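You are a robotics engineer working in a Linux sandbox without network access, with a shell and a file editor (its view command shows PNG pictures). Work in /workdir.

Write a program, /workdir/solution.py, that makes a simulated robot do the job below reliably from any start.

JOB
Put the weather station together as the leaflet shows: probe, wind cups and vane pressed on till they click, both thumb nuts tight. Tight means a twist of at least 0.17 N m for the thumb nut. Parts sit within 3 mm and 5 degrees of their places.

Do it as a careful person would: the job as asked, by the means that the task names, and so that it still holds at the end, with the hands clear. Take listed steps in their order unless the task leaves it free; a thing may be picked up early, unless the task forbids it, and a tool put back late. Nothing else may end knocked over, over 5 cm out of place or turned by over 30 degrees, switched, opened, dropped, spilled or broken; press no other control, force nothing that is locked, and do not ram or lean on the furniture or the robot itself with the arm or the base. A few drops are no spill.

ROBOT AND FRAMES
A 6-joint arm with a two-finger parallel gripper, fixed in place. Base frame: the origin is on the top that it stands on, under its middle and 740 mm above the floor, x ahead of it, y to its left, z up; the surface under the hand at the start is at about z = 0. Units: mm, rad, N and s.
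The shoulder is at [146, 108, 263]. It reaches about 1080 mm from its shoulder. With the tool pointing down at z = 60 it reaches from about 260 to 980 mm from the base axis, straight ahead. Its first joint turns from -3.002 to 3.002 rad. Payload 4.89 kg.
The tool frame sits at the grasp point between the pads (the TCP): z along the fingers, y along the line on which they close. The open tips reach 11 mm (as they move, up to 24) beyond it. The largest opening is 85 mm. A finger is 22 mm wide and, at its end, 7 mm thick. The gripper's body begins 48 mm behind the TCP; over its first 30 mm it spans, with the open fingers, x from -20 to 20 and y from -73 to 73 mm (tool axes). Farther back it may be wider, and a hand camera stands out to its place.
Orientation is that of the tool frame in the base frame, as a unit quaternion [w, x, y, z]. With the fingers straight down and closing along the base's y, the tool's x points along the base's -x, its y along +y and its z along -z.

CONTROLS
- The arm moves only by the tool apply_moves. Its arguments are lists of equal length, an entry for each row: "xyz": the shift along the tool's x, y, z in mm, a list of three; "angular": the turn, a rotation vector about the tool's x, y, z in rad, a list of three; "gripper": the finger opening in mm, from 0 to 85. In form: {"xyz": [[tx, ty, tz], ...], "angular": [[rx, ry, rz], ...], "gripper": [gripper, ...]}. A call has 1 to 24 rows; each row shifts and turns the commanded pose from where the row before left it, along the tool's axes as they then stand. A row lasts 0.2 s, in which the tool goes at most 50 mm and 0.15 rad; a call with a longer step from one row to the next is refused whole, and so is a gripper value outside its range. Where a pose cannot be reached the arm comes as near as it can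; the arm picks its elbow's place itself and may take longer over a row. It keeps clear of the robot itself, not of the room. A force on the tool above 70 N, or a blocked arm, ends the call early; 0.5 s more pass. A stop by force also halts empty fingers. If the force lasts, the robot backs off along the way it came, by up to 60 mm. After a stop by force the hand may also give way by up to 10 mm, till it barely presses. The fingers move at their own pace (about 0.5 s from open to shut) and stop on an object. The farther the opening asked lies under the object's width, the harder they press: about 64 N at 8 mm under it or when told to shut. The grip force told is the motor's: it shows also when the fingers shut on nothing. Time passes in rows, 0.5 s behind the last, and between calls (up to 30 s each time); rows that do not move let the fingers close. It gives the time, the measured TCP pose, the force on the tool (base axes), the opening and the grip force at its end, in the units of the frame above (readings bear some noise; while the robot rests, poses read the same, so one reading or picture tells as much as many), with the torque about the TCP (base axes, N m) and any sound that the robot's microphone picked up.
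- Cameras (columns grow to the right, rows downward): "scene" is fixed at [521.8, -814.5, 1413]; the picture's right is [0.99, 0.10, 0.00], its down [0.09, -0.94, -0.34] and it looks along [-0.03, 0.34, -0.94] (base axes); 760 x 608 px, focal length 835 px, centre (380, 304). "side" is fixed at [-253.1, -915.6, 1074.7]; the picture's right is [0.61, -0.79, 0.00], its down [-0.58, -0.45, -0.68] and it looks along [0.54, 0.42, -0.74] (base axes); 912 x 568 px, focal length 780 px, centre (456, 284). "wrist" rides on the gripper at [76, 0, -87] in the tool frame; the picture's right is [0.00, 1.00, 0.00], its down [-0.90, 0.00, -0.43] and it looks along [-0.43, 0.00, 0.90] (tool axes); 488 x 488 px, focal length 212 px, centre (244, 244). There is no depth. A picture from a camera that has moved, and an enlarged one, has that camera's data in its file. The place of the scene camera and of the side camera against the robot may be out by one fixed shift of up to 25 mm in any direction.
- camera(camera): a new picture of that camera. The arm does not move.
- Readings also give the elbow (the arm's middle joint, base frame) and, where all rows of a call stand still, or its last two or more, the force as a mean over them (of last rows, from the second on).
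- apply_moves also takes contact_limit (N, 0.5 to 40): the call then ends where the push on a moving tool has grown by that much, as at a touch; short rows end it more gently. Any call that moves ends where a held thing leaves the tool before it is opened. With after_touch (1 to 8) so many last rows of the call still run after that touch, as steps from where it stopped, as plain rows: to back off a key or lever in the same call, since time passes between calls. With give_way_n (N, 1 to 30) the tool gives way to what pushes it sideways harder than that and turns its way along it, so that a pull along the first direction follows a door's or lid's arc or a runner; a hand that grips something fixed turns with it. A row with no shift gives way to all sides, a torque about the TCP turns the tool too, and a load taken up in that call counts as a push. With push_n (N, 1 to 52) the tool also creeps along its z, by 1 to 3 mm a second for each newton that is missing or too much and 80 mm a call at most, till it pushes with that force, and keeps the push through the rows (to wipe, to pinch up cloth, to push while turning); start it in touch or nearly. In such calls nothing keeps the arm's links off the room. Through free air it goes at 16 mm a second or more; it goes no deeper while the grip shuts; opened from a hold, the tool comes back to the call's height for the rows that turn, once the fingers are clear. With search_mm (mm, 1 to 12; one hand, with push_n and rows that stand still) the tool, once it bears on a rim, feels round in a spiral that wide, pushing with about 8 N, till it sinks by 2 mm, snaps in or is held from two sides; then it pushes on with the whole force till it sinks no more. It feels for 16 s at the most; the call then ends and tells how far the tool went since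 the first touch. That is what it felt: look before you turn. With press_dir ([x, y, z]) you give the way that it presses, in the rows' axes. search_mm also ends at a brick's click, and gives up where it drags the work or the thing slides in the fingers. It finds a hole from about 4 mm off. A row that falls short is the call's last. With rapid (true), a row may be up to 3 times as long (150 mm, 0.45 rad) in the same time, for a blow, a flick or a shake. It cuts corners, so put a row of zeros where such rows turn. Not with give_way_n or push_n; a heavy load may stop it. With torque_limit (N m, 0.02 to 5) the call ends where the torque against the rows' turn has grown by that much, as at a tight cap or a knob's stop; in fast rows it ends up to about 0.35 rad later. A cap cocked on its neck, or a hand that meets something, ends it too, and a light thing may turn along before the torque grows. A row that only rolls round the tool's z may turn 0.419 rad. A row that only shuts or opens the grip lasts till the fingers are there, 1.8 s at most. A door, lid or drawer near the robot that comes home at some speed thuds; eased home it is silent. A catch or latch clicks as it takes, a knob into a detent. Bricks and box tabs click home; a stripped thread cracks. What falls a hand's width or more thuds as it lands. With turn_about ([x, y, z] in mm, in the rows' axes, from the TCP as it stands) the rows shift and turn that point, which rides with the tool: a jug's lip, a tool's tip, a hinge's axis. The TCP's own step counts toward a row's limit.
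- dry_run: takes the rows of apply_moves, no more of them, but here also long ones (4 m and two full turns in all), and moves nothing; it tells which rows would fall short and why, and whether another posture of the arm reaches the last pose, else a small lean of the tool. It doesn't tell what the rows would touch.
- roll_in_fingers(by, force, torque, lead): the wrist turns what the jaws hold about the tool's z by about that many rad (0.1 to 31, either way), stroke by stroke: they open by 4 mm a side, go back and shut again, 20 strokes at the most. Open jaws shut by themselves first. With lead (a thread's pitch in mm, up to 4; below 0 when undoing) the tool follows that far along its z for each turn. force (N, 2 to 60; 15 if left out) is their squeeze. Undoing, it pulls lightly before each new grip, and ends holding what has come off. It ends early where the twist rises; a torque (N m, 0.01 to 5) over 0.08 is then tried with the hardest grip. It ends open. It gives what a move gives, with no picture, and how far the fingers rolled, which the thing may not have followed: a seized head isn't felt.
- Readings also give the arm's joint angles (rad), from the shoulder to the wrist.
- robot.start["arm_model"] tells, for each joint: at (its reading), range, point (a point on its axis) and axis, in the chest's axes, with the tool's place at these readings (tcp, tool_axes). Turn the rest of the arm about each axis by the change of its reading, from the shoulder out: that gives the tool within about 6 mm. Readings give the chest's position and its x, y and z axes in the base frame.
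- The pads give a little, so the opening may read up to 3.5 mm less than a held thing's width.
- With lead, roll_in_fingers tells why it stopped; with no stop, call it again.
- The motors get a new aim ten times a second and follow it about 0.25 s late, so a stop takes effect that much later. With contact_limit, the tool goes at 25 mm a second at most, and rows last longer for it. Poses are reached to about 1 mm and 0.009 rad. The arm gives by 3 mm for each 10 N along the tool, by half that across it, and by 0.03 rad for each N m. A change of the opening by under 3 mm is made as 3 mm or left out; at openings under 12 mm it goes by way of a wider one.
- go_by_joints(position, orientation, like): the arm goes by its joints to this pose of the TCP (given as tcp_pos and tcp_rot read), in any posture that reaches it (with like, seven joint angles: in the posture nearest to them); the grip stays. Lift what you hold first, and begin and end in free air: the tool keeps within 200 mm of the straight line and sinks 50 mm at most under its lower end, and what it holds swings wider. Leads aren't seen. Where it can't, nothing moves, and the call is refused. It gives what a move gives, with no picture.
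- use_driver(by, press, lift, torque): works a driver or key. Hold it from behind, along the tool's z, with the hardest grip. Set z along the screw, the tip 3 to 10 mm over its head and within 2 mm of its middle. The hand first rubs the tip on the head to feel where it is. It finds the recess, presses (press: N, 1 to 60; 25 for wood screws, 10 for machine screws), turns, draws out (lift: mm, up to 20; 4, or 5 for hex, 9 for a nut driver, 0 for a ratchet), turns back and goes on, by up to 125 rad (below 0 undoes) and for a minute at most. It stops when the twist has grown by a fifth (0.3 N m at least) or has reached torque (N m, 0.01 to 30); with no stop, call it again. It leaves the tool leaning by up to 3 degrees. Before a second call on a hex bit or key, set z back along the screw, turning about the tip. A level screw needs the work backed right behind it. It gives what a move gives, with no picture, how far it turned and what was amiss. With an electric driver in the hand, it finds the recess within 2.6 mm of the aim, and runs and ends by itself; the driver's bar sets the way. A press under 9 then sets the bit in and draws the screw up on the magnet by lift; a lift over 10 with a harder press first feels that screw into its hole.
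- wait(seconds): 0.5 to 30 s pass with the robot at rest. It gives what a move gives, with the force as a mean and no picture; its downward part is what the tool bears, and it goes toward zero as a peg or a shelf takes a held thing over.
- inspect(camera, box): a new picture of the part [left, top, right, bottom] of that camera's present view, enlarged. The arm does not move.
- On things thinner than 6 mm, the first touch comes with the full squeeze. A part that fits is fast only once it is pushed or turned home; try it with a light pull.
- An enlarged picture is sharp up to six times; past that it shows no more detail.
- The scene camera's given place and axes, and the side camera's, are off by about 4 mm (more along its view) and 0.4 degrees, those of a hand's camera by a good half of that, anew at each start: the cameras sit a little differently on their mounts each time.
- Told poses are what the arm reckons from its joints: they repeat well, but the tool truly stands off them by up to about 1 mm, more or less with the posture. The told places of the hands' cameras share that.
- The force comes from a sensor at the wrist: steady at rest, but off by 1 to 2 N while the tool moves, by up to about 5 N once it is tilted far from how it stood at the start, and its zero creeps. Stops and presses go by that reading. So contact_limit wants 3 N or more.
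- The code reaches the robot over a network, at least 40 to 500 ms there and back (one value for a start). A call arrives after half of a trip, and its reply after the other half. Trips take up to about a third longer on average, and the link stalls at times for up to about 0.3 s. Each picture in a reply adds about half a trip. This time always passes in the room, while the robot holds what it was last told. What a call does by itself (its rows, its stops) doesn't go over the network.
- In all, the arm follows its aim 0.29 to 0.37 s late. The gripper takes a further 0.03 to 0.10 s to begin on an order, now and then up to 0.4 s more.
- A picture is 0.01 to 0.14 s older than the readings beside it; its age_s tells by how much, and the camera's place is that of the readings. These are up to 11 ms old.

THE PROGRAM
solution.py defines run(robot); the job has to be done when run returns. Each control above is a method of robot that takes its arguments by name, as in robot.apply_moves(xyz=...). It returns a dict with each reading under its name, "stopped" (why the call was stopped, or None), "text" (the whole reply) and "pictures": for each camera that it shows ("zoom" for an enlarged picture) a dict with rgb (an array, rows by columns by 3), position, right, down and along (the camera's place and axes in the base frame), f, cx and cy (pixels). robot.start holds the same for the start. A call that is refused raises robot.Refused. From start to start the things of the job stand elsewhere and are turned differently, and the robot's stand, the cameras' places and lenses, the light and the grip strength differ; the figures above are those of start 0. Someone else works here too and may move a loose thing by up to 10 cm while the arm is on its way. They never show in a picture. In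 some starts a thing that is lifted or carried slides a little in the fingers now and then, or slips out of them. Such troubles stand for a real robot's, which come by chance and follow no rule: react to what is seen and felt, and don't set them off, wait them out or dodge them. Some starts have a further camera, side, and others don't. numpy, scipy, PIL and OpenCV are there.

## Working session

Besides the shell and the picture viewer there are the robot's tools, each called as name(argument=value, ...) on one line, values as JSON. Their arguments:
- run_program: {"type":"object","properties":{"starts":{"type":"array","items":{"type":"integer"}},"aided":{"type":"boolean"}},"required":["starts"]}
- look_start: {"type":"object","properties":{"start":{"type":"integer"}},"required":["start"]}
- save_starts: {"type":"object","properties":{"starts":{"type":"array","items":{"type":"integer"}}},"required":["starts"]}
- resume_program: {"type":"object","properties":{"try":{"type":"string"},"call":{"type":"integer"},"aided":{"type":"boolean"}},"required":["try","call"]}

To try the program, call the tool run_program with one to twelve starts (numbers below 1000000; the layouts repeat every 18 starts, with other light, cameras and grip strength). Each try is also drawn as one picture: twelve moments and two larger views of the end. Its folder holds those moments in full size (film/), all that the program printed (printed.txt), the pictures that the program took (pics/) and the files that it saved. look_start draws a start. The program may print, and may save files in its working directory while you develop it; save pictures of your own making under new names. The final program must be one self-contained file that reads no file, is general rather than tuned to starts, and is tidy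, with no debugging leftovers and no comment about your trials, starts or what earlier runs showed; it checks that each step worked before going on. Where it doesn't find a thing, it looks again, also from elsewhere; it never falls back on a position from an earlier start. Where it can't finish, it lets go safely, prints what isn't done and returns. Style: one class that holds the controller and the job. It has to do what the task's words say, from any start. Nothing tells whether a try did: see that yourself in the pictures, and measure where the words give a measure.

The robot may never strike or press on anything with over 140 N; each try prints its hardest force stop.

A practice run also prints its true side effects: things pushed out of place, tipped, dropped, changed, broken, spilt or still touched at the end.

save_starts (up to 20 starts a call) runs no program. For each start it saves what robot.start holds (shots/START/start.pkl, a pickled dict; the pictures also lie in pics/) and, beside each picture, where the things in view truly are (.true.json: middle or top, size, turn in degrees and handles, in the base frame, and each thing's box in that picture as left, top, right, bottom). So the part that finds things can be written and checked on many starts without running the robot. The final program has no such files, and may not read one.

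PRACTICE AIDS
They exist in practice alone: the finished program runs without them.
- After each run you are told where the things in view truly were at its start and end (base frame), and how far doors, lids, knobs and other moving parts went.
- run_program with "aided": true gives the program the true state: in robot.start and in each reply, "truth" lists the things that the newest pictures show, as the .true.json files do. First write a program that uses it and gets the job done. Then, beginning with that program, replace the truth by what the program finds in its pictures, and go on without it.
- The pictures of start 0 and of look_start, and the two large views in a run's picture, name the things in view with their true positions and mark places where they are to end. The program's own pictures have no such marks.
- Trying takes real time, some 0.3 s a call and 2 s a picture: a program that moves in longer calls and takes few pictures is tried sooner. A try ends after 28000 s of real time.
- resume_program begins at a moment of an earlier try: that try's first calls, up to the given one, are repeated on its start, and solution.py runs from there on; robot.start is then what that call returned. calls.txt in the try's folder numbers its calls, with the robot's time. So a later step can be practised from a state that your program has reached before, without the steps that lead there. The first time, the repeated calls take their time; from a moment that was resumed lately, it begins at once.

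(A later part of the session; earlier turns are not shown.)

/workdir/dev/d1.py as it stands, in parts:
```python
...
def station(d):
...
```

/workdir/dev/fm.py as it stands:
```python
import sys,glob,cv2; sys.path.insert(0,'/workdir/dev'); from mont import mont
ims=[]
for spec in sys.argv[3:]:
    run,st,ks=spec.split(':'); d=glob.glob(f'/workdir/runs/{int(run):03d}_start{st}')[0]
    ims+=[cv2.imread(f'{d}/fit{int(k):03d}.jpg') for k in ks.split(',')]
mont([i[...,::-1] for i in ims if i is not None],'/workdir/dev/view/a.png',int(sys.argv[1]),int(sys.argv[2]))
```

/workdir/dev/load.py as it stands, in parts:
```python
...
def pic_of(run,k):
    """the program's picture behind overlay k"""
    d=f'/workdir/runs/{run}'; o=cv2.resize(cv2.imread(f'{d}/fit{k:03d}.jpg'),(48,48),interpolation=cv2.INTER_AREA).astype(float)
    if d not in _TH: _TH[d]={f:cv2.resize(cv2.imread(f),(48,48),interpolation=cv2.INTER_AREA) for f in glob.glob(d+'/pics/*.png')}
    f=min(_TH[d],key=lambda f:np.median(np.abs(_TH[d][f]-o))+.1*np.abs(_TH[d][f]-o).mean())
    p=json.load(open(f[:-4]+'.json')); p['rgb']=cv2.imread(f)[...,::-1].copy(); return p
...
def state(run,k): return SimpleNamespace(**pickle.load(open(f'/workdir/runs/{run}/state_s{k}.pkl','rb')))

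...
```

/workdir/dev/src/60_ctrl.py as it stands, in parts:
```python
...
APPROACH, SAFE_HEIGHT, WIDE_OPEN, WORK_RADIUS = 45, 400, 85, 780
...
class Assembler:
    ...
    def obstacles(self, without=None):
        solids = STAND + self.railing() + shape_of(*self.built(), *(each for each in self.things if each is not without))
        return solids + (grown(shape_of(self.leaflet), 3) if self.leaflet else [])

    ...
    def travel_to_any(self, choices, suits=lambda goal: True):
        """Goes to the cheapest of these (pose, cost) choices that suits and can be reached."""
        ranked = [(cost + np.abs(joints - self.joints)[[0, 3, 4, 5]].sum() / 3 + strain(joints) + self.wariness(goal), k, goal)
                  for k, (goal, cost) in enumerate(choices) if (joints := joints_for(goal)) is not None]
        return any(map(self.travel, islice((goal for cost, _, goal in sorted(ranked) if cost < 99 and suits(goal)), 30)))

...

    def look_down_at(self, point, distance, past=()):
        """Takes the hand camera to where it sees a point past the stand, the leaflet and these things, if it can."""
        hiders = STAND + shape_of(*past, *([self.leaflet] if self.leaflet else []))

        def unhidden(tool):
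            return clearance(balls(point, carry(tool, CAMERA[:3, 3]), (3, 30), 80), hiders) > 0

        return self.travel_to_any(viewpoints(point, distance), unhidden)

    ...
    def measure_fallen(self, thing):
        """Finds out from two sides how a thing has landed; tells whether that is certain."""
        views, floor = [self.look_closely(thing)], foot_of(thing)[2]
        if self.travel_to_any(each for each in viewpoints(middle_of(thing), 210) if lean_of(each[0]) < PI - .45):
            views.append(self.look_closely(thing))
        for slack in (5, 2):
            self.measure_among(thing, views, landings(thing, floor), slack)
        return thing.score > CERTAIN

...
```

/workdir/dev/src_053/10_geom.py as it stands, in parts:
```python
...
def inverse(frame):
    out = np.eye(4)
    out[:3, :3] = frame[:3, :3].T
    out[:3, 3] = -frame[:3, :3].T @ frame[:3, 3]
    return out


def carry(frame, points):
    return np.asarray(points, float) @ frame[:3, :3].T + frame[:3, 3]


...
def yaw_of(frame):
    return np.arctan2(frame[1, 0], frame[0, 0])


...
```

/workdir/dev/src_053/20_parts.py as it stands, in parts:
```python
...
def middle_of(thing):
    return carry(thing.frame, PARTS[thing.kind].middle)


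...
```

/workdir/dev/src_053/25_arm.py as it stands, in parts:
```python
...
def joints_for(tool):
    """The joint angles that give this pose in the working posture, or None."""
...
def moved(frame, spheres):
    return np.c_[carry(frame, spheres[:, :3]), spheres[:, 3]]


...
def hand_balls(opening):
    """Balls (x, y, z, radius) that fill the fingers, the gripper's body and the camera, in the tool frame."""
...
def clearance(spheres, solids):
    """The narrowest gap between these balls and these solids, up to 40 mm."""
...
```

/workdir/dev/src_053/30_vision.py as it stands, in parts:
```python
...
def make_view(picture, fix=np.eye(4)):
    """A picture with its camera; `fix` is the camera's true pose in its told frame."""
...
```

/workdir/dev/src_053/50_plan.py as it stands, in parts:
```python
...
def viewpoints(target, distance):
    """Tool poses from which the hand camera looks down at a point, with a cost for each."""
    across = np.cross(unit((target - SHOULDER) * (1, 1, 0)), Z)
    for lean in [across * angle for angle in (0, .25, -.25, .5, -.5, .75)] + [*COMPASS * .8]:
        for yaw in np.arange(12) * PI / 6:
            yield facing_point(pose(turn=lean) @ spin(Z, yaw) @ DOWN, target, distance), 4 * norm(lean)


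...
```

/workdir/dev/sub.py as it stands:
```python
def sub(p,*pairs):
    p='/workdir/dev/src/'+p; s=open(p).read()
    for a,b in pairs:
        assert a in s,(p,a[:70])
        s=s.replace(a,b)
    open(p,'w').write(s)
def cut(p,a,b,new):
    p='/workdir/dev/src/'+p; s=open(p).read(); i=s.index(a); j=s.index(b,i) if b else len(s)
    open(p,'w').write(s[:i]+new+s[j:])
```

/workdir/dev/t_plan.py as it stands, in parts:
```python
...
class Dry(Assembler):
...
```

run_program(starts=[234,235,236,237,238,239,240,241,242,243], aided=true)

```text
start 234: the program ran to its end; ended at 679 s after 398 calls; force stops 0; side effects: none; picture: runs/055_start234/film.png
truly, at the start (base frame, mm): weather station base middle [503.0, -250.0, 66.0], turned 0.0 degrees; louver plate middle [368.0, -141.0, 8.0], turned 107.0 degrees; louver plate middle [238.0, -333.0, 8.0], turned 13.0 degrees; louver plate middle [126.0, -351.0, 8.0], turned 126.0 degrees; solar lid middle [338.0, -370.0, 9.0], turned 165.0 degrees; rain funnel middle [812.0, -251.0, 30.0], turned 124.0 degrees; temperature probe middle [96.0, -292.0, 8.0], turned -34.0 degrees; thumb nut middle [481.0, -134.0, 7.0], turned -12.0 degrees; thumb nut middle [575.0, -434.0, 7.0], turned -162.0 degrees; wind cup wheel middle [756.0, -392.0, 25.0], turned 178.0 degrees; wind vane middle [908.0, -117.0, 14.0], turned 15.0 degrees; weather station leaflet middle [553.0, 37.0, 133.0], turned -7.0 degrees; probe holder middle [250.0, -210.0, 12.0], turned 0.0 degrees
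truly, at the end (base frame, mm): weather station base middle [502.0, -250.0, 66.0], turned 0.0 degrees; louver plate middle [460.0, -251.0, 96.0], turned 0.0 degrees; louver plate middle [460.0, -250.0, 64.0], turned 0.0 degrees; louver plate middle [460.0, -250.0, 80.0], turned 180.0 degrees; solar lid middle [460.0, -250.0, 113.0], turned 180.0 degrees; rain funnel middle [545.0, -250.0, 94.0], turned 124.0 degrees; temperature probe middle [460.0, -250.0, 80.0], turned -180.0 degrees; thumb nut middle [460.0, -218.0, 133.0], turned -11.0 degrees; thumb nut middle [460.0, -282.0, 133.0], turned -161.0 degrees; wind cup wheel middle [343.0, -262.0, 120.0], turned -120.0 degrees; wind vane middle [655.0, -250.0, 120.0], turned 0.0 degrees; weather station leaflet middle [553.0, 37.0, 133.0], turned -7.0 degrees
The weather station is assembled.

start 235: the program ran to its end; ended at 739 s after 392 calls; force stops 0; side effects: none; picture: runs/055_start235/film.png
truly, at the start (base frame, mm): weather station base middle [477.0, -229.0, 66.0], turned 175.0 degrees; louver plate middle [792.0, -264.0, 8.0], turned -87.0 degrees; louver plate middle [717.0, 28.0, 8.0], turned 122.0 degrees; louver plate middle [851.0, -12.0, 8.0], turned -25.0 degrees; solar lid middle [955.0, 16.0, 9.0], turned 11.0 degrees; rain funnel middle [363.0, -97.0, 30.0], turned -173.0 degrees; temperature probe middle [696.0, -183.0, 8.0], turned 147.0 degrees; thumb nut middle [618.0, 47.0, 7.0], turned 18.0 degrees; thumb nut middle [549.0, -53.0, 7.0], turned -97.0 degrees; wind cup wheel middle [368.0, 21.0, 25.0], turned 87.0 degrees; wind vane middle [185.0, -307.0, 14.0], turned 77.0 degrees
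truly, at the end (base frame, mm): weather station base middle [477.0, -229.0, 66.0], turned 175.0 degrees; louver plate middle [519.0, -233.0, 96.0], turned 175.0 degrees; louver plate middle [519.0, -233.0, 64.0], turned -5.0 degrees; louver plate middle [519.0, -233.0, 80.0], turned 175.0 degrees; solar lid middle [519.0, -233.0, 113.0], turned -5.0 degrees; rain funnel middle [434.0, -225.0, 94.0], turned 121.0 degrees; temperature probe middle [518.0, -233.0, 80.0], turned 176.0 degrees; thumb nut middle [522.0, -201.0, 133.0], turned -47.0 degrees; thumb nut middle [516.0, -264.0, 133.0], turned -158.0 degrees; wind cup wheel middle [636.0, -231.0, 120.0], turned 55.0 degrees; wind vane middle [325.0, -215.0, 120.0], turned 174.0 degrees; weather station leaflet middle [517.0, -421.0, 133.0], turned -177.0 degrees
wind cups: the wheel is no longer where it was
The weather station is assembled.

start 236: the program ran to its end; ended at 817 s after 427 calls; force stops 0; side effects: none; picture: runs/055_start236/film.png
truly, at the start (base frame, mm): weather station base middle [600.0, 122.0, 66.0], turned -136.0 degrees; louver plate middle [233.0, -118.0, 8.0], turned -47.0 degrees; louver plate middle [465.0, -98.0, 8.0], turned -110.0 degrees; louver plate middle [436.0, -232.0, 8.0], turned 8.0 degrees; solar lid middle [213.0, -297.0, 9.0], turned 15.0 degrees; rain funnel middle [571.0, 272.0, 30.0], turned -2.0 degrees; temperature probe middle [560.0, -70.0, 8.0], turned -99.0 degrees; thumb nut middle [438.0, 89.0, 7.0], turned -120.0 degrees; thumb nut middle [688.0, 37.0, 7.0], turned 0.0 degrees; wind cup wheel middle [871.0, 290.0, 25.0], turned -53.0 degrees; wind vane middle [796.0, 480.0, 14.0], turned 171.0 degrees; probe holder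 middle [361.0, -7.0, 12.0], turned 45.0 degrees
truly, at the end (base frame, mm): weather station base middle [600.0, 122.0, 66.0], turned -136.0 degrees; louver plate middle [631.0, 152.0, 96.0], turned -136.0 degrees; louver plate middle [631.0, 151.0, 80.0], turned -136.0 degrees; louver plate middle [631.0, 151.0, 64.0], turned 44.0 degrees; solar lid middle [630.0, 152.0, 113.0], turned 44.0 degrees; rain funnel middle [570.0, 93.0, 94.0], turned -77.0 degrees; temperature probe middle [631.0, 151.0, 80.0], turned -155.0 degrees; thumb nut middle [653.0, 128.0, 133.0], turned -167.0 degrees; thumb nut middle [608.0, 174.0, 133.0], turned -16.0 degrees; wind cup wheel middle [723.0, 224.0, 120.0], turned -16.0 degrees; wind vane middle [490.0, 16.0, 120.0], turned -135.0 degrees; probe holder middle [361.0, -7.0, 12.0], turned 45.0 degrees
The weather station is assembled.

start 237: the program ran to its end; ended at 767 s after 473 calls; force stops 0; side effects: none; picture: runs/055_start237/film.png
truly, at the start (base frame, mm): weather station base middle [529.0, 215.0, 66.0], turned 20.0 degrees; louver plate middle [287.0, -71.0, 8.0], turned 46.0 degrees; louver plate middle [461.0, -73.0, 8.0], turned 38.0 degrees; louver plate middle [384.0, -210.0, 8.0], turned 4.0 degrees; solar lid middle [225.0, -228.0, 9.0], turned -132.0 degrees; rain funnel middle [827.0, 210.0, 30.0], turned -163.0 degrees; temperature probe middle [448.0, -145.0, 8.0], turned 143.0 degrees; thumb nut middle [650.0, 72.0, 7.0], turned -51.0 degrees; thumb nut middle [718.0, 121.0, 7.0], turned 9.0 degrees; wind cup wheel middle [826.0, 402.0, 25.0], turned 126.0 degrees; wind vane middle [617.0, 559.0, 14.0], turned -131.0 degrees; probe holder middle [361.0, -7.0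, 12.0], turned 45.0 degrees
truly, at the end (base frame, mm): weather station base middle [529.0, 215.0, 66.0], turned 20.0 degrees; louver plate middle [489.0, 200.0, 96.0], turned 21.0 degrees; louver plate middle [489.0, 200.0, 64.0], turned 20.0 degrees; louver plate middle [489.0, 200.0, 80.0], turned 21.0 degrees; solar lid middle [490.0, 200.0, 113.0], turned 21.0 degrees; rain funnel middle [569.0, 230.0, 94.0], turned -143.0 degrees; temperature probe middle [489.0, 200.0, 80.0], turned 43.0 degrees; thumb nut middle [500.0, 170.0, 133.0], turned -29.0 degrees; thumb nut middle [478.0, 230.0, 133.0], turned 10.0 degrees; wind cup wheel middle [384.0, 149.0, 120.0], turned -99.0 degrees; wind vane middle [672.0, 268.0, 120.0], turned 20.0 degrees
louver plate 2: it has slipped out of the fingers
thumb nut 2: it has slipped out of the fingers
wind cups: the wheel does not sit in the fingers as it should
The weather station is assembled.

start 238: the program ran to its end; ended at 755 s after 376 calls; force stops 0; side effects: none; picture: runs/055_start238/film.png
truly, at the start (base frame, mm): weather station base middle [482.0, 88.0, 66.0], turned 46.0 degrees; louver plate middle [243.0, -151.0, 8.0], turned 62.0 degrees; louver plate middle [460.0, -122.0, 8.0], turned 172.0 degrees; louver plate middle [343.0, -274.0, 8.0], turned 45.0 degrees; solar lid middle [194.0, -318.0, 9.0], turned 58.0 degrees; rain funnel middle [660.0, 256.0, 30.0], turned 121.0 degrees; temperature probe middle [375.0, -234.0, 8.0], turned 33.0 degrees; thumb nut middle [798.0, 140.0, 7.0], turned -83.0 degrees; thumb nut middle [661.0, 122.0, 7.0], turned -137.0 degrees; wind cup wheel middle [856.0, 282.0, 25.0], turned 61.0 degrees; wind vane middle [677.0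, 448.0, 14.0], turned 71.0 degrees; weather station leaflet middle [281.0, 309.0, 133.0], turned 45.0 degrees
truly, at the end (base frame, mm): weather station base middle [482.0, 88.0, 66.0], turned 46.0 degrees; louver plate middle [452.0, 57.0, 96.0], turned 47.0 degrees; louver plate middle [453.0, 57.0, 64.0], turned -134.0 degrees; louver plate middle [453.0, 57.0, 80.0], turned 47.0 degrees; solar lid middle [453.0, 58.0, 113.0], turned 46.0 degrees; rain funnel middle [511.0, 119.0, 94.0], turned 167.0 degrees; temperature probe middle [453.0, 57.0, 81.0], turned 46.0 degrees; thumb nut middle [429.0, 79.0, 133.0], turned -65.0 degrees; thumb nut middle [476.0, 35.0, 133.0], turned -180.0 degrees; wind cup wheel middle [386.0, -12.0, 120.0], turned 46.0 degrees; wind vane middle [587.0, 199.0, 120.0], turned 45.0 degrees; weather station leaflet middle [280.0, 308.0, 133.0], turned 45.0 degrees
The weather station is assembled.

start 239: the program ran to its end; ended at 827 s after 529 calls; force stops 0; side effects: none; picture: runs/055_start239/film.png
truly, at the start (base frame, mm): weather station base middle [300.0, -397.0, 66.0], turned 90.0 degrees; louver plate middle [164.0, -668.0, 8.0], turned 147.0 degrees; louver plate middle [414.0, -645.0, 8.0], turned -16.0 degrees; louver plate middle [410.0, -799.0, 8.0], turned -174.0 degrees; solar lid middle [299.0, -815.0, 9.0], turned -85.0 degrees; rain funnel middle [156.0, -335.0, 30.0], turned 26.0 degrees; temperature probe middle [369.0, -925.0, 8.0], turned -65.0 degrees; thumb nut middle [472.0, -492.0, 7.0], turned 178.0 degrees; thumb nut middle [385.0, -321.0, 7.0], turned -115.0 degrees; wind cup wheel middle [467.0, -149.0, 25.0], turned 41.0 degrees; wind vane middle [330.0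, -81.0, 14.0], turned -94.0 degrees; probe holder middle [260.0, -650.0, 12.0], turned 90.0 degrees
truly, at the end (base frame, mm): weather station base middle [300.0, -397.0, 66.0], turned 90.0 degrees; louver plate middle [300.0, -439.0, 80.0], turned -90.0 degrees; louver plate middle [301.0, -440.0, 64.0], turned 90.0 degrees; louver plate middle [300.0, -440.0, 96.0], turned -90.0 degrees; solar lid middle [300.0, -441.0, 113.0], turned -90.0 degrees; rain funnel middle [300.0, -355.0, 94.0], turned 26.0 degrees; temperature probe middle [300.0, -440.0, 81.0], turned 41.0 degrees; thumb nut middle [268.0, -440.0, 133.0], turned 148.0 degrees; thumb nut middle [332.0, -440.0, 133.0], turned -177.0 degrees; wind cup wheel middle [312.0, -557.0, 120.0], turned -30.0 degrees; wind vane middle [368.0, -388.0, 38.0], turned -176.0 degrees; probe holder middle [260.0, -650.0, 12.0], turned 90.0 degrees; weather station leaflet middle [-42.0, -435.0, 133.0], turned 79.0 degrees
probe: it has slipped out of the fingers
louver plate 3: it has slipped out of the fingers
wind cups: the fingers did not close on the wheel
wind vane: the wind vane would not go on
wind vane: there is nowhere to put the vane down
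wind vane: there is nowhere to put the vane down
wind vane: there is nowhere to put the vane down
wind vane: there is nowhere to put the vane down
Stopped: the wind vane could not be fitted. Not done: wind vane.

start 240: the program ran to its end; ended at 637 s after 383 calls; force stops 0; side effects: none; picture: runs/055_start240/film.png
truly, at the start (base frame, mm): weather station base middle [318.0, -494.0, 66.0], turned 92.0 degrees; louver plate middle [356.0, -910.0, 8.0], turned -87.0 degrees; louver plate middle [170.0, -589.0, 8.0], turned -111.0 degrees; louver plate middle [374.0, -726.0, 8.0], turned 84.0 degrees; solar lid middle [212.0, -979.0, 9.0], turned -1.0 degrees; rain funnel middle [164.0, -456.0, 30.0], turned 142.0 degrees; temperature probe middle [391.0, -801.0, 8.0], turned -159.0 degrees; thumb nut middle [449.0, -318.0, 7.0], turned -178.0 degrees; thumb nut middle [405.0, -534.0, 7.0], turned 1.0 degrees; wind cup wheel middle [370.0, -214.0, 25.0], turned -109.0 degrees; wind vane middle [341.0, -70.0, 14.0], turned -22.0 degrees; weather station leaflet middle [-32.0, -446.0, 133.0], turned 94.0 degrees
truly, at the end (base frame, mm): weather station base middle [318.0, -494.0, 66.0], turned 92.0 degrees; louver plate middle [319.0, -537.0, 96.0], turned -88.0 degrees; louver plate middle [320.0, -536.0, 64.0], turned -88.0 degrees; louver plate middle [320.0, -537.0, 80.0], turned 92.0 degrees; solar lid middle [319.0, -537.0, 113.0], turned 92.0 degrees; rain funnel middle [317.0, -451.0, 94.0], turned -156.0 degrees; temperature probe middle [319.0, -536.0, 81.0], turned 92.0 degrees; thumb nut middle [287.0, -537.0, 133.0], turned 155.0 degrees; thumb nut middle [351.0, -535.0, 133.0], turned 3.0 degrees; wind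 cup wheel middle [311.0, -653.0, 120.0], turned -148.0 degrees; wind vane middle [313.0, -341.0, 120.0], turned 91.0 degrees; weather station leaflet middle [-32.0, -446.0, 133.0], turned 94.0 degrees
The weather station is assembled.

start 241: the program ran to its end; ended at 600 s after 390 calls; force stops 0; side effects: none; picture: runs/055_start241/film.png
truly, at the start (base frame, mm): weather station base middle [523.0, 185.0, 66.0], turned 46.0 degrees; louver plate middle [291.0, 126.0, 8.0], turned -46.0 degrees; louver plate middle [473.0, -52.0, 8.0], turned -37.0 degrees; louver plate middle [310.0, -126.0, 8.0], turned 51.0 degrees; solar lid middle [238.0, -234.0, 9.0], turned 142.0 degrees; rain funnel middle [488.0, 381.0, 30.0], turned -88.0 degrees; temperature probe middle [365.0, 220.0, 8.0], turned -78.0 degrees; thumb nut middle [514.0, 33.0, 7.0], turned -78.0 degrees; thumb nut middle [549.0, 70.0, 7.0], turned -147.0 degrees; wind cup wheel middle [670.0, 106.0, 25.0], turned -24.0 degrees; wind vane middle [865.0, 442.0, 14.0], turned -69.0 degrees; probe holder middle [325.0, 28.0, 12.0], turned 45.0 degrees; weather station leaflet middle [286.0, 438.0, 133.0], turned 40.0 degrees
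truly, at the end (base frame, mm): weather station base middle [523.0, 185.0, 66.0], turned 46.0 degrees; louver plate middle [494.0, 154.0, 96.0], turned -134.0 degrees; louver plate middle [495.0, 154.0, 64.0], turned -134.0 degrees; louver plate middle [494.0, 154.0, 80.0], turned 46.0 degrees; solar lid middle [495.0, 154.0, 113.0], turned -134.0 degrees; rain funnel middle [553.0, 215.0, 94.0], turned -162.0 degrees; temperature probe middle [494.0, 154.0, 81.0], turned -136.0 degrees; thumb nut middle [471.0, 176.0, 133.0], turned -123.0 degrees; thumb nut middle [517.0, 132.0, 133.0], turned 108.0 degrees; wind cup wheel middle [427.0, 85.0, 120.0], turned 46.0 degrees; wind vane middle [629.0, 295.0, 120.0], turned 47.0 degrees; weather station leaflet middle [286.0, 438.0, 133.0], turned 40.0 degrees
The weather station is assembled.

start 242: the program ran to its end; ended at 637 s after 384 calls; force stops 0; side effects: none; picture: runs/055_start242/film.png
truly, at the start (base frame, mm): weather station base middle [576.0, 163.0, 66.0], turned 42.0 degrees; louver plate middle [242.0, -302.0, 8.0], turned 90.0 degrees; louver plate middle [414.0, -73.0, 8.0], turned -51.0 degrees; louver plate middle [463.0, -179.0, 8.0], turned 35.0 degrees; solar lid middle [328.0, -230.0, 9.0], turned -132.0 degrees; rain funnel middle [507.0, 311.0, 30.0], turned 18.0 degrees; temperature probe middle [571.0, 2.0, 8.0], turned 41.0 degrees; thumb nut middle [735.0, 65.0, 7.0], turned 147.0 degrees; thumb nut middle [381.0, 119.0, 7.0], turned -122.0 degrees; wind cup wheel middle [773.0, 349.0, 25.0], turned 50.0 degrees; wind vane middle [813.0, 484.0, 14.0], turned -53.0 degrees; probe holder middle [361.0, -7.0, 12.0], turned 45.0 degrees; weather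 station leaflet middle [303.0, 371.0, 133.0], turned 52.0 degrees
truly, at the end (base frame, mm): weather station base middle [576.0, 163.0, 66.0], turned 42.0 degrees; louver plate middle [545.0, 134.0, 96.0], turned 42.0 degrees; louver plate middle [545.0, 134.0, 80.0], turned -138.0 degrees; louver plate middle [544.0, 135.0, 64.0], turned 42.0 degrees; solar lid middle [544.0, 135.0, 113.0], turned -138.0 degrees; rain funnel middle [608.0, 191.0, 94.0], turned 60.0 degrees; temperature probe middle [544.0, 134.0, 80.0], turned -138.0 degrees; thumb nut middle [566.0, 110.0, 133.0], turned 99.0 degrees; thumb nut middle [523.0, 158.0, 133.0], turned -170.0 degrees; wind cup wheel middle [472.0, 70.0, 120.0], turned 42.0 degrees; wind vane middle [690.0, 264.0, 120.0], turned 42.0 degrees; weather station leaflet middle [303.0, 371.0, 133.0], turned 52.0 degrees
The weather station is assembled.

start 243: the program ran to its end; ended at 1167 s after 587 calls; force stops 1, the hardest at 70 N; side effects: none; picture: runs/055_start243/film.png
truly, at the start (base frame, mm): weather station base middle [511.0, 78.0, 66.0], turned 44.0 degrees; louver plate middle [196.0, -58.0, 8.0], turned 39.0 degrees; louver plate middle [483.0, -115.0, 8.0], turned -15.0 degrees; louver plate middle [178.0, -402.0, 8.0], turned 76.0 degrees; solar lid middle [220.0, -268.0, 9.0], turned 56.0 degrees; rain funnel middle [520.0, 279.0, 30.0], turned -23.0 degrees; temperature probe middle [391.0, -43.0, 8.0], turned -148.0 degrees; thumb nut middle [283.0, -222.0, 7.0], turned -144.0 degrees; thumb nut middle [367.0, 120.0, 7.0], turned -51.0 degrees; wind cup wheel middle [887.0, 329.0, 25.0], turned 22.0 degrees; wind vane middle [756.0, 412.0, 14.0], turned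 12.0 degrees; weather station leaflet middle [276.0, 298.0, 133.0], turned 56.0 degrees
truly, at the end (base frame, mm): weather station base middle [454.0, 175.0, 72.0], turned -1.0 degrees; louver plate middle [411.0, 181.0, 102.0], turned 0.0 degrees; louver plate middle [412.0, 176.0, 70.0], turned -1.0 degrees; louver plate middle [412.0, 179.0, 86.0], turned -1.0 degrees; solar lid middle [411.0, 184.0, 118.0], turned 179.0 degrees; rain funnel middle [520.0, 279.0, 30.0], turned -23.0 degrees; temperature probe middle [412.0, 179.0, 86.0], turned 179.0 degrees; thumb nut middle [411.0, 155.0, 143.0], turned -147.0 degrees; thumb nut middle [403.0, 127.0, 8.0], turned -65.0 degrees; wind cup wheel middle [887.0, 329.0, 25.0], turned 22.0 degrees; wind vane middle [756.0, 412.0, 14.0], turned 12.0 degrees; weather station leaflet middle [269.0, 310.0, 133.0], turned 49.0 degrees
probe: no loose probe is to be seen
louver plate 2: it has slipped out of the fingers
thumb nut 2: the nut is no longer where it was
thumb nut 2: it has slipped out of the fingers
thumb nut 2: the fingers met something on their way to the nut
thumb nut 2: the arm was stopped on its way
thumb nut 2: the views of the station do not agree
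thumb nut 2: the views of the station do not agree
thumb nut 2: the views of the station do not agree
thumb nut 2: the views of the station do not agree
Stopped: the thumb nut 2 could not be fitted. Not done: thumb nut 2, rain funnel, wind cups, wind vane.
```

```bash
cd /workdir; awk '/STATE s6/,0' runs/055_start243/log.txt | cut -c1-230 | head -80
```

```text
STATE s6 call 368
>fit thumb nut 2 #368
>find nut #368
  fit82 measure 0.61 [-0.29 -0.46 -0.  ] [ 0.    -0.     0.001] 
  at [368. 121.   8.] r 330.0
>pick nut  #372
  fit83 measure 0.00 [0. 0. 0.] [0. 0. 0.] 
!pick RuntimeError('the nut is no longer where it was') tcp [368. 120.  74.] F [-0.6  0.   0.9]
>recover thumb nut 2 #375
  fit84 measure 0.54 [-0.7   0.71 -0.  ] [0.    0.    0.002] 
>find nut #381
  fit85 measure 0.70 [-0.64  0.35 -0.  ] [0.    0.    0.001] 
  at [427. 126.   8.] r 388.0
>pick nut  #385
  fit86 measure 0.89 [-0.23  0.25 -0.  ] [-0.  0.  0.] 
  fit87 refit 1.00 [-0.53  0.53  0.74] [ 0.002  0.004 -0.001] 
  width 24.4 lean 6.0
>set_on thumb nut 2  #396
>check_station thumb nut 2  #396
  #397 t766.2 apply_moves {} z[449.9, 110.9, 183.6] F[-0.6, 0.2, 0.5] T[-0.04, -0.1, -0.02] w17.2 stop=stopped in row 8: the held thing left the tool {'heard': 'thud'}
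!check_station RuntimeError('it has slipped out of the fingers') tcp [450. 111. 184.] F [-0.6  0.2  0.5]
!set_on RuntimeError('it has slipped out of the fingers') tcp [450. 111. 184.] F [-0.6  0.2  0.5]
>recover thumb nut 2 #397
  fit88 measure 0.57 [-0.59  0.7  -0.  ] [0.    0.    0.001] 
>find nut #403
  fit90 among 0.70 [0. 0. 0.] [] 
  among 0.76 lean 0.0
  fit92 among 0.73 [0. 0. 0.] [] 
  among 0.73 lean 0.0
  at [422. 125.   8.] r 382.0
>pick nut  #415
  fit93 measure 0.95 [-0.17  0.04 -0.  ] [-0.  0.  0.] 
  #421 t817.0 apply_moves {'contact_limit': 6} z[418.7, 124.3, 35.3] F[0.0, 0.2, 0.7] T[-0.01, 0.01, -0.01] w42.4 stop=stopped in row 1: TOUCH {}
!pick RuntimeError('the fingers met something on their way to the nut') tcp [415. 122.  73.] F [-0.5  0.  -0.3]
>recover thumb nut 2 #422
  fit94 measure 0.10 [-0.66 -1.94 -0.  ] [-0.   -0.   -0.01] 
  fit95 among 0.60 [0. 0. 0.] [] 
  among 0.6 lean 0.0
>calibrate #428
  fit99 calibrate 0.66 [-0.85 -0.14  0.09] [ 0.    -0.     0.004] [ 1.009 -0.959  0.483 -0.002 -0.001 -0.003]
>find nut #446
  fit101 among 0.63 [0. 0. 0.] [] 
  among 0.63 lean 0.0
  fit103 among 0.63 [0. 0. 0.] [] 
  among 0.63 lean 0.0
  at [421. 124.   8.] r 382.0
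>pick nut  #452
  #454 t896.1 apply_moves {} z[434.6, 136.3, 116.6] F[-0.9, 0.5, 2.8] T[-0.05, -0.06, -0.01] w43.2 stop=stopped in row 22: the force on the tool passed its limit at 70 N (the readings are from after the stop) {'heard': 'thud, thud
!pick RuntimeError('the arm was stopped on its way') tcp [435. 136. 117.] F [-0.9  0.5  2.8]
>recover thumb nut 2 #454
  fit104 measure 0.11 [-3.1   3.15 -0.  ] [-0.    -0.    -0.036] 
  fit105 among 0.24 [0. 0. 0.] [] 
  among 0.25 lean 0.0
>calibrate #460
  fit109 calibrate 0.05 [ 4.9  -3.22  7.01] [-0.    -0.    -0.004] [-2.002  7.484  1.807  0.009  0.007 -0.002]
!calibrate RuntimeError('the views of the station do not agree') tcp [495.  71. 218.] F [0.  0.  0.2]
!recover RuntimeError('the views of the station do not agree') tcp [495.  71. 218.] F [0.  0.  0.2]
>recover thumb nut 2 #479
  fit110 measure 0.07 [-4.54  1.55  0.  ] [ 0.   -0.   -0.02] 
  fit111 among 0.25 [0. 0. 0.] [] 
  among 0.32 lean 0.0
>calibrate #485
  fit115 calibrate 0.06 [ 5.11 -2.33  5.91] [-0.    -0.    -0.032] [ 0.865  7.092  6.115  0.019 -0.003 -0.008]
!calibrate RuntimeError('the views of the station do not agree') tcp [495.  71. 217.] F [-0.2  0.3  0.6]
!recover RuntimeError('the views of the station do not agree') tcp [495.  71. 217.] F [-0.2  0.3  0.6]
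>recover thumb nut 2 #504
  fit116 measure 0.07 [-1.35  0.22 -0.  ] [-0.     0.     0.024] 
  fit117 among 0.28 [0. 0. 0.] [] 
  among 0.27 lean 0.0
>calibrate #510
  fit121 calibrate 0.05 [ 4.63 -4.31  7.95] [ 0.    0.   -0.03] [-2.899  6.849  3.791  0.007  0.008  0.   ]
!calibrate RuntimeError('the views of the station do not agree') tcp [495.  71. 218.] F [0.  0.2 0.5]
!recover RuntimeError('the views of the station do not agree') tcp [495.  71. 218.] F [0.  0.2 0.5]
>recover thumb nut 2 #529
  fit122 measure 0.07 [ 1.96 -1.38 -0.  ] [-0.     0.     0.064] 
  fit123 among 0.19 [0. 0. 0.] [] 
  among 0.25 lean 0.0
>calibrate #535
  fit127 calibrate 0.07 [ 4.95 -3.89  7.97] [-0.     0.    -0.037] [-3.69   7.618  3.381  0.009  0.009  0.005]
!calibrate RuntimeError('the views of the station do not agree') tcp [495.  71. 218.] F [0.  0.2 0. ]
```

View /workdir/runs/055_start243/film.png

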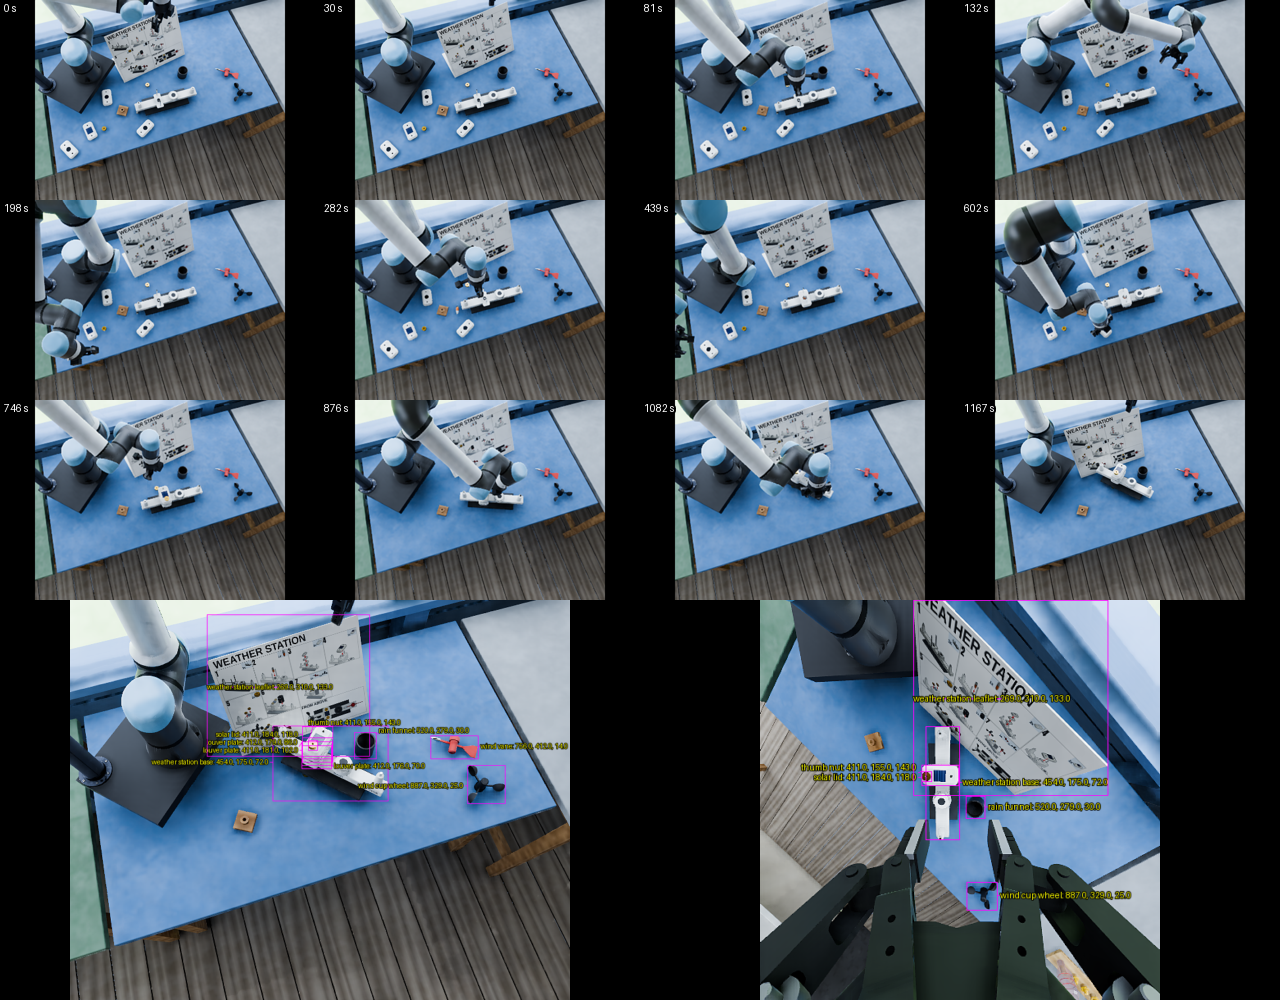

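```bash
cd /workdir; sed -n '403,456p' runs/055_start243/calls.txt | tr '\n' ';' | sed 's/apply_moves/am/g'; echo; grep "#454" runs/055_start243/log.txt; cat > /tmp/t4.py <<'E'
exec(open('/workdir/dev/t_plan.py').read().split("if __name__")[0])
np.set_printoptions(suppress=True,precision=2,linewidth=200)
run='055_start243'; S=state(run,6)
A=Dry.__new__(Dry); vars(A).update(vars(S))
print('station',A.station.frame[:3,3],np.degrees(yaw_of(A.station.frame)))
T={}
for k in (86,89,90,93,94,95,100,101):
    v=make_view(pic_of(run,k)); t=v.told@inverse(S.mount); T[k]=t
    print(k,t[:3,3].round(),'in station',carry(inverse(A.station.frame),t[:3,3]).round(),'x',t[:3,0],'z',t[:3,2],'j',joints_for(t))
pickle.dump(T,open('/tmp/T.pkl','wb'))
E
python3 /tmp/t4.py; python3 dev/fm.py 4 330 055:243:86,89,90,93,88,95,100,105
```

```text
403 774.9 s camera;404 777.3 s am;405 779.2 s am;406 779.3 s camera;407 782.2 s am;408 782.3 s camera;409 784.8 s am;410 784.9 s camera;411 788.0 s am;412 788.1 s camera;413 789.9 s inspect;414 792.7 s am;415 792.8 s inspect;416 807.0 s am;417 812.9 s am;418 814.2 s am;419 814.3 s inspect;420 815.4 s am;421 817.0 s am;422 818.0 s am;423 819.3 s am;424 821.0 s am;425 822.8 s am;426 827.2 s am;427 830.2 s am;428 830.3 s camera;429 836.8 s am;430 836.9 s inspect;431 840.3 s am;432 840.4 s inspect;433 844.0 s am;434 844.1 s inspect;435 846.6 s am;436 846.7 s inspect;437 849.9 s am;438 850.0 s inspect;439 853.4 s am;440 853.5 s inspect;441 855.9 s am;442 856.0 s inspect;443 859.9 s am;444 860.0 s inspect;445 863.8 s am;446 863.9 s inspect;447 870.1 s am;448 871.8 s am;449 871.9 s camera;450 873.6 s inspect;451 876.3 s am;452 876.4 s inspect;453 891.0 s am;454 896.1 s am;455 897.4 s am;456 899.2 s am;
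  #454 t896.1 apply_moves {} z[434.6, 136.3, 116.6] F[-0.9, 0.5, 2.8] T[-0.05, -0.06, -0.01] w43.2 stop=stopped in row 22: the force on the tool passed its limit at 70 N (the readings are from after the stop) {'heard': 'thud, thud', 'stops so far': '1, the hardest at 70 N'}
>recover thumb nut 2 #454
station [505.46  73.56   1.  ] 43.63127327681347
86 [421. 124.  73.] in station [-26.  95.  72.] x [-0.96 -0.25 -0.11] z [ 0.1   0.03 -0.99] j [-0.05  0.25  2.57  2.92  1.53 -0.31]
89 [486.  93. 189.] in station [ -1.  28. 188.] x [-0.86  0.5  -0.  ] z [ 0. -0. -1.] j [-0.1   0.04  2.24  2.29  1.57  0.43]
90 [498. 102. 110.] in station [ 14.  26. 109.] x [-0.48  0.87  0.09] z [-0.46 -0.16 -0.88] j [0.01 0.45 1.91 1.87 1.72 1.1 ]
93 [421. 125.  67.] in station [-25.  95.  66.] x [-0.93 -0.34 -0.12] z [ 0.11  0.04 -0.99] j [-0.06  0.28  2.58  2.97  1.52 -0.41]
94 [556. 115. 376.] in station [ 65.  -5. 375.] x [-0.86 -0.5  -0.01] z [ 0.01  0.   -1.  ] j [-0.04  0.01  1.74  1.76  1.57 -0.57]
95 [556. 115. 376.] in station [ 65.  -5. 375.] x [-0.86 -0.5  -0.01] z [ 0.01  0.   -1.  ] j [-0.04  0.01  1.74  1.76  1.57 -0.57]
100 [455. 104. 190.] in station [-16.  57. 189.] x [-0.87  0.5   0.  ] z [-0. -0. -1.] j [-0.08 -0.03  2.31  2.28  1.57  0.45]
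101 [499. 102. 110.] in station [ 15.  25. 109.] x [-0.48  0.87  0.09] z [-0.45 -0.16 -0.88] j [0.01 0.45 1.91 1.88 1.72 1.09]
```

View /workdir/dev/view/a.png

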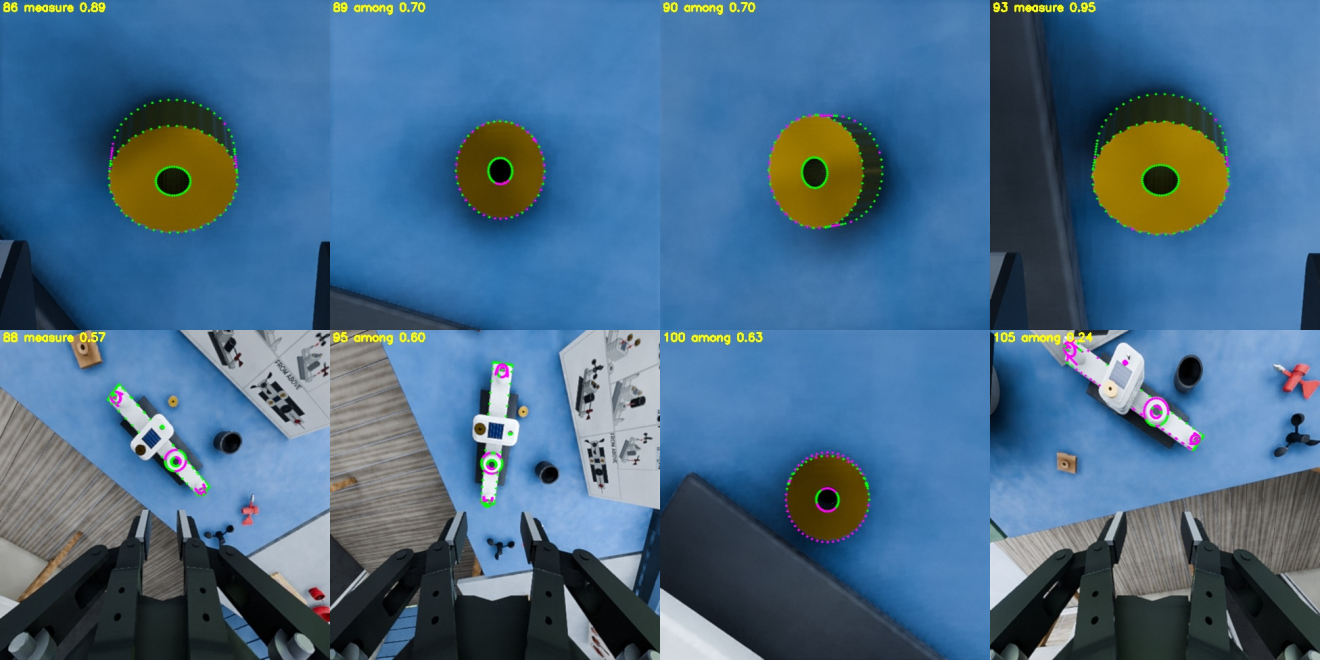

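```bash
cd /workdir; python3 - <<'E'
exec(open('/workdir/dev/sub.py').read())
sub('60_ctrl.py',
('''    def look_down_at(self, point, distance, past=()):''','''    def view_from(self, choices, suits=lambda tool: True):
        """Goes to one of these (pose, cost) choices at which the fingers are free to open and to shut."""
        solids, hand = self.obstacles(), np.vstack([hand_balls(opening) for opening in (0, 40, WIDE_OPEN)])
        return self.travel_to_any(choices, lambda tool: suits(tool) and clearance(moved(tool, hand), solids) > 8)

    def look_down_at(self, point, distance, past=()):'''),
('''        return self.travel_to_any(viewpoints(point, distance), unhidden)''','''        return self.view_from(viewpoints(point, distance), unhidden)'''),
('''        if self.travel_to_any(each for each in viewpoints(middle_of(thing), 210) if''','''        if self.view_from(each for each in viewpoints(middle_of(thing), 210) if'''))
E
awk '/STATE s8/,0' runs/055_start239/log.txt | cut -c1-200 | head -100
```

```text
STATE s8 call 339
>fit wind cups #339
>find wheel #339
  fit82 measure 0.82 [-0.72  0.61 -0.  ] [-0.    -0.    -0.007] 
  at [ 457. -158.   25.] r 428.0
>pick wheel  #343
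  fit83 measure 0.85 [-0.33  0.39  0.  ] [-0.    -0.    -0.001] 
!pick RuntimeError('the fingers did not close on the wheel') tcp [ 456. -157.   99.] F [-0.1 -0.1 -0.1]
>recover wind cups #354
  fit84 measure 0.52 [-0.35 -0.38  0.  ] [ 0.     0.    -0.003] 
>find wheel #360
  fit85 measure 0.76 [-1.65 -1.17 -0.  ] [-0.     0.    -0.009] 
  at [ 428. -248.   25.] r 443.0
>pick wheel  #364
  fit86 measure 0.86 [-0.13  0.04  0.  ] [-0. -0.  0.] 
  fit87 refit 0.87 [ 0.25  0.06 -0.34] [-0.    -0.004  0.001] 
  width 22.0 lean 0.0
>set_on wind cups  #374
>check_station wind cups  #374
  fit88 measure 0.62 [-0.46  0.21  0.  ] [-0. -0. -0.] 
  fit89 refit 0.84 [-0.06 -0.56 -0.06] [ 0.    -0.01  -0.002] 
  fit90 refit 0.31 [-0. -0.  0.] [ 0. -0. -0.] 
  height [ 0.1 -0.4  1.5]
>check_part wind cups #385
  fit91 among 0.72 [0. 0. 0.] [] 
  among 0.72 lean 0.0
  seen [-109.9   -0.1   96.6] -120.0 fast False
>press_home wind cups wheel #387
>feel_top wind cups #387
  #391 t616.8 apply_moves {'contact_limit': 3} z[299.4, -548.7, 169.9] F[0.3, -0.3, 1.0] T[-0.01, 0.0, -0.01] w0.0 stop=stopped in row 1: TOUCH {}
  top 0.42
  #397 t623.5 apply_moves {} z[299.5, -549.0, 168.8] F[-0.9, 1.2, 25.2] T[0.1, 0.01, -0.02] w0.0 stop=None {'heard': 'snap'}
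>check_part wind cups #400
  fit92 among 0.78 [0. 0. 0.] [] 
  among 0.78 lean 0.0
  seen [-109.9    0.    95. ] -120.0 fast True
  real 115
STATE s9 call 402
>fit wind vane #402
>find vane #402
  fit93 measure 0.69 [ 0.71 -1.03  0.03] [-0.017  0.011 -0.028] 
  at [330. -81.  14.] r 282.0
>pick vane  #406
  fit94 measure 0.79 [-0.47  0.54  0.05] [ 0.002 -0.003 -0.009] 
  fit95 refit 0.91 [-0.47  0.35  0.57] [-0.001 -0.011  0.02 ] 
  width 21.6 lean 8.0
>put_down wind vane #417
  #420 t665.7 apply_moves {'contact_limit': 4} z[89.7, -785.7, 27.8] F[0.2, -0.1, -0.1] T[0.0, 0.0, 0.0] w21.6 stop=stopped in row 1: TOUCH {}
>find vane #422
  fit96 measure 0.61 [-1.39 -0.57 -0.01] [-0.019  0.023  0.021] 
  at [  99. -799.   14.] r 800.0
>pick vane  #426
  fit97 measure 0.66 [-0.17 -0.16 -0.04] [ 0.002 -0.016 -0.005] 
  fit98 refit 0.73 [-0.61  0.04  0.45] [-0.004  0.006  0.009] 
  width 21.2 lean 11.0
>set_on wind vane  #437
>check_station wind vane  #437
  fit99 measure 0.59 [ 1.33 -0.22  0.  ] [ 0. -0. -0.] 
  fit100 refit 0.84 [ 1.49  0.44 -1.18] [-0.015  0.024 -0.007] 
  fit101 refit 0.26 [0. 0. 0.] [ 0. -0.  0.] 
  #449 t709.6 apply_moves {'contact_limit': 7} z[318.8, -249.9, 139.3] F[-1.2, -2.3, 2.1] T[-0.05, -0.12, -0.36] w21.2 stop=stopped in row 1: TOUCH {}
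  height [0.3 0.1 1.9]
>check_part wind vane #451
  fit102 among 0.66 [0. 0. 0.] [] 
  among 0.66 lean 0.0
  seen [195.4   0.6  96.6] 150.6 fast False
>pick vane  #453
  fit103 measure 0.67 [ 0.24 -0.02 -0.  ] [ 0.     0.    -0.002] 
  fit104 refit 0.74 [-0.42  0.05 -0.05] [-0.008  0.001 -0.003] 
  width 21.2 lean 25.0
>set_on wind vane  #467
>check_station wind vane  #467
  fit105 measure 0.63 [-0.81  0.15 -0.  ] [-0. -0.  0.] 
  fit106 refit 0.45 [ 0.26  0.33 -0.11] [0.012 0.012 0.008] 
  fit107 refit 0.30 [0. 0. 0.] [ 0.  0. -0.] 
  fit108 refit 0.43 [ 6.05  0.15 -2.11] [ 0.004 -0.078 -0.036] 
  fit109 refit 0.35 [10.28 -0.6  -5.42] [ 0.013 -0.025 -0.016] 
  fit110 refit 0.37 [ 6.21 -0.61 -0.51] [ 0.005 -0.197 -0.012] 
  fit111 refit 0.47 [ 5.   -0.11 -4.99] [ 0.03   0.07  -0.017] 
  fit112 refit 0.48 [ 6.01  0.03 -4.55] [ 0.001 -0.025  0.   ] 
  fit113 refit 0.29 [0.56 0.45 0.44] [-0.001 -0.103 -0.044] 
  fit114 refit 0.47 [ 3.81 -0.06 -4.24] [ 0.03   0.077 -0.019] 
  fit115 refit 0.52 [ 4.3   0.26 -3.88] [ 0.006 -0.038 -0.   ] 
  fit116 refit 0.28 [ 5.52 -0.07 -3.25] [ 0.002 -0.067 -0.043] 
  fit117 refit 0.44 [ 3.2  -0.25 -3.16] [ 0.012  0.08  -0.004] 
  fit118 refit 0.51 [ 1.1   0.05 -4.77] [ 0.002 -0.025  0.001] 
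  fit119 refit 0.38 [ 5.4  -0.25 -8.01] [ 0.023  0.041 -0.03 ] 
  fit120 refit 0.56 [ 3.5   0.05 -1.73] [-0.003 -0.122 -0.026] 
  fit121 refit 0.66 [ 0.27  0.57 -5.4 ] [ 0.026 -0.032  0.006] 
  fit122 refit 0.29 [ 1.33 -0.21 -3.2 ] [ 0.014  0.003 -0.036] 
  fit123 refit 0.34 [ 3.71 -0.39 -1.45] [-0.001 -0.081 -0.034] 
  fit124 refit 0.47 [ 0.99 -0.2   0.23] [ 0.028 -0.099 -0.012] 
  fit125 refit 0.25 [ 0.96 -0.58 -2.63] [ 0.011  0.015 -0.014] 
  #476 t757.8 apply_moves {'contact_limit': 7} z[297.4, -251.7, 152.2] F[1.3, 0.7, -0.6] T[0.0, -0.19, -0.09] w21.2 stop=stopped in row 1: TOUCH {}
>check_station wind vane  #477
  fit126 measure 0.77 [ 0.47  0.15 -0.  ] [-0.  0. -0.] 
  fit127 refit 0.69 [ 0.75 -0.43 -1.3 ] [ 0.004 -0.029  0.003] 
  fit128 refit 0.21 [-0. -0. -0.] [ 0. -0. -0.] 
  #482 t765.2 apply_moves {'contact_limit': 5} z[297.2, -252.6, 159.3] F[-1.6, 0.4, -0.4] T[-0.04, -0.08, -0.08] w21.2 stop=stopped in row 1: TOUCH {}
  fit129 refit 0.72 [ 0.04  0.02 -0.54] [-0.004 -0.001  0.001] 
```

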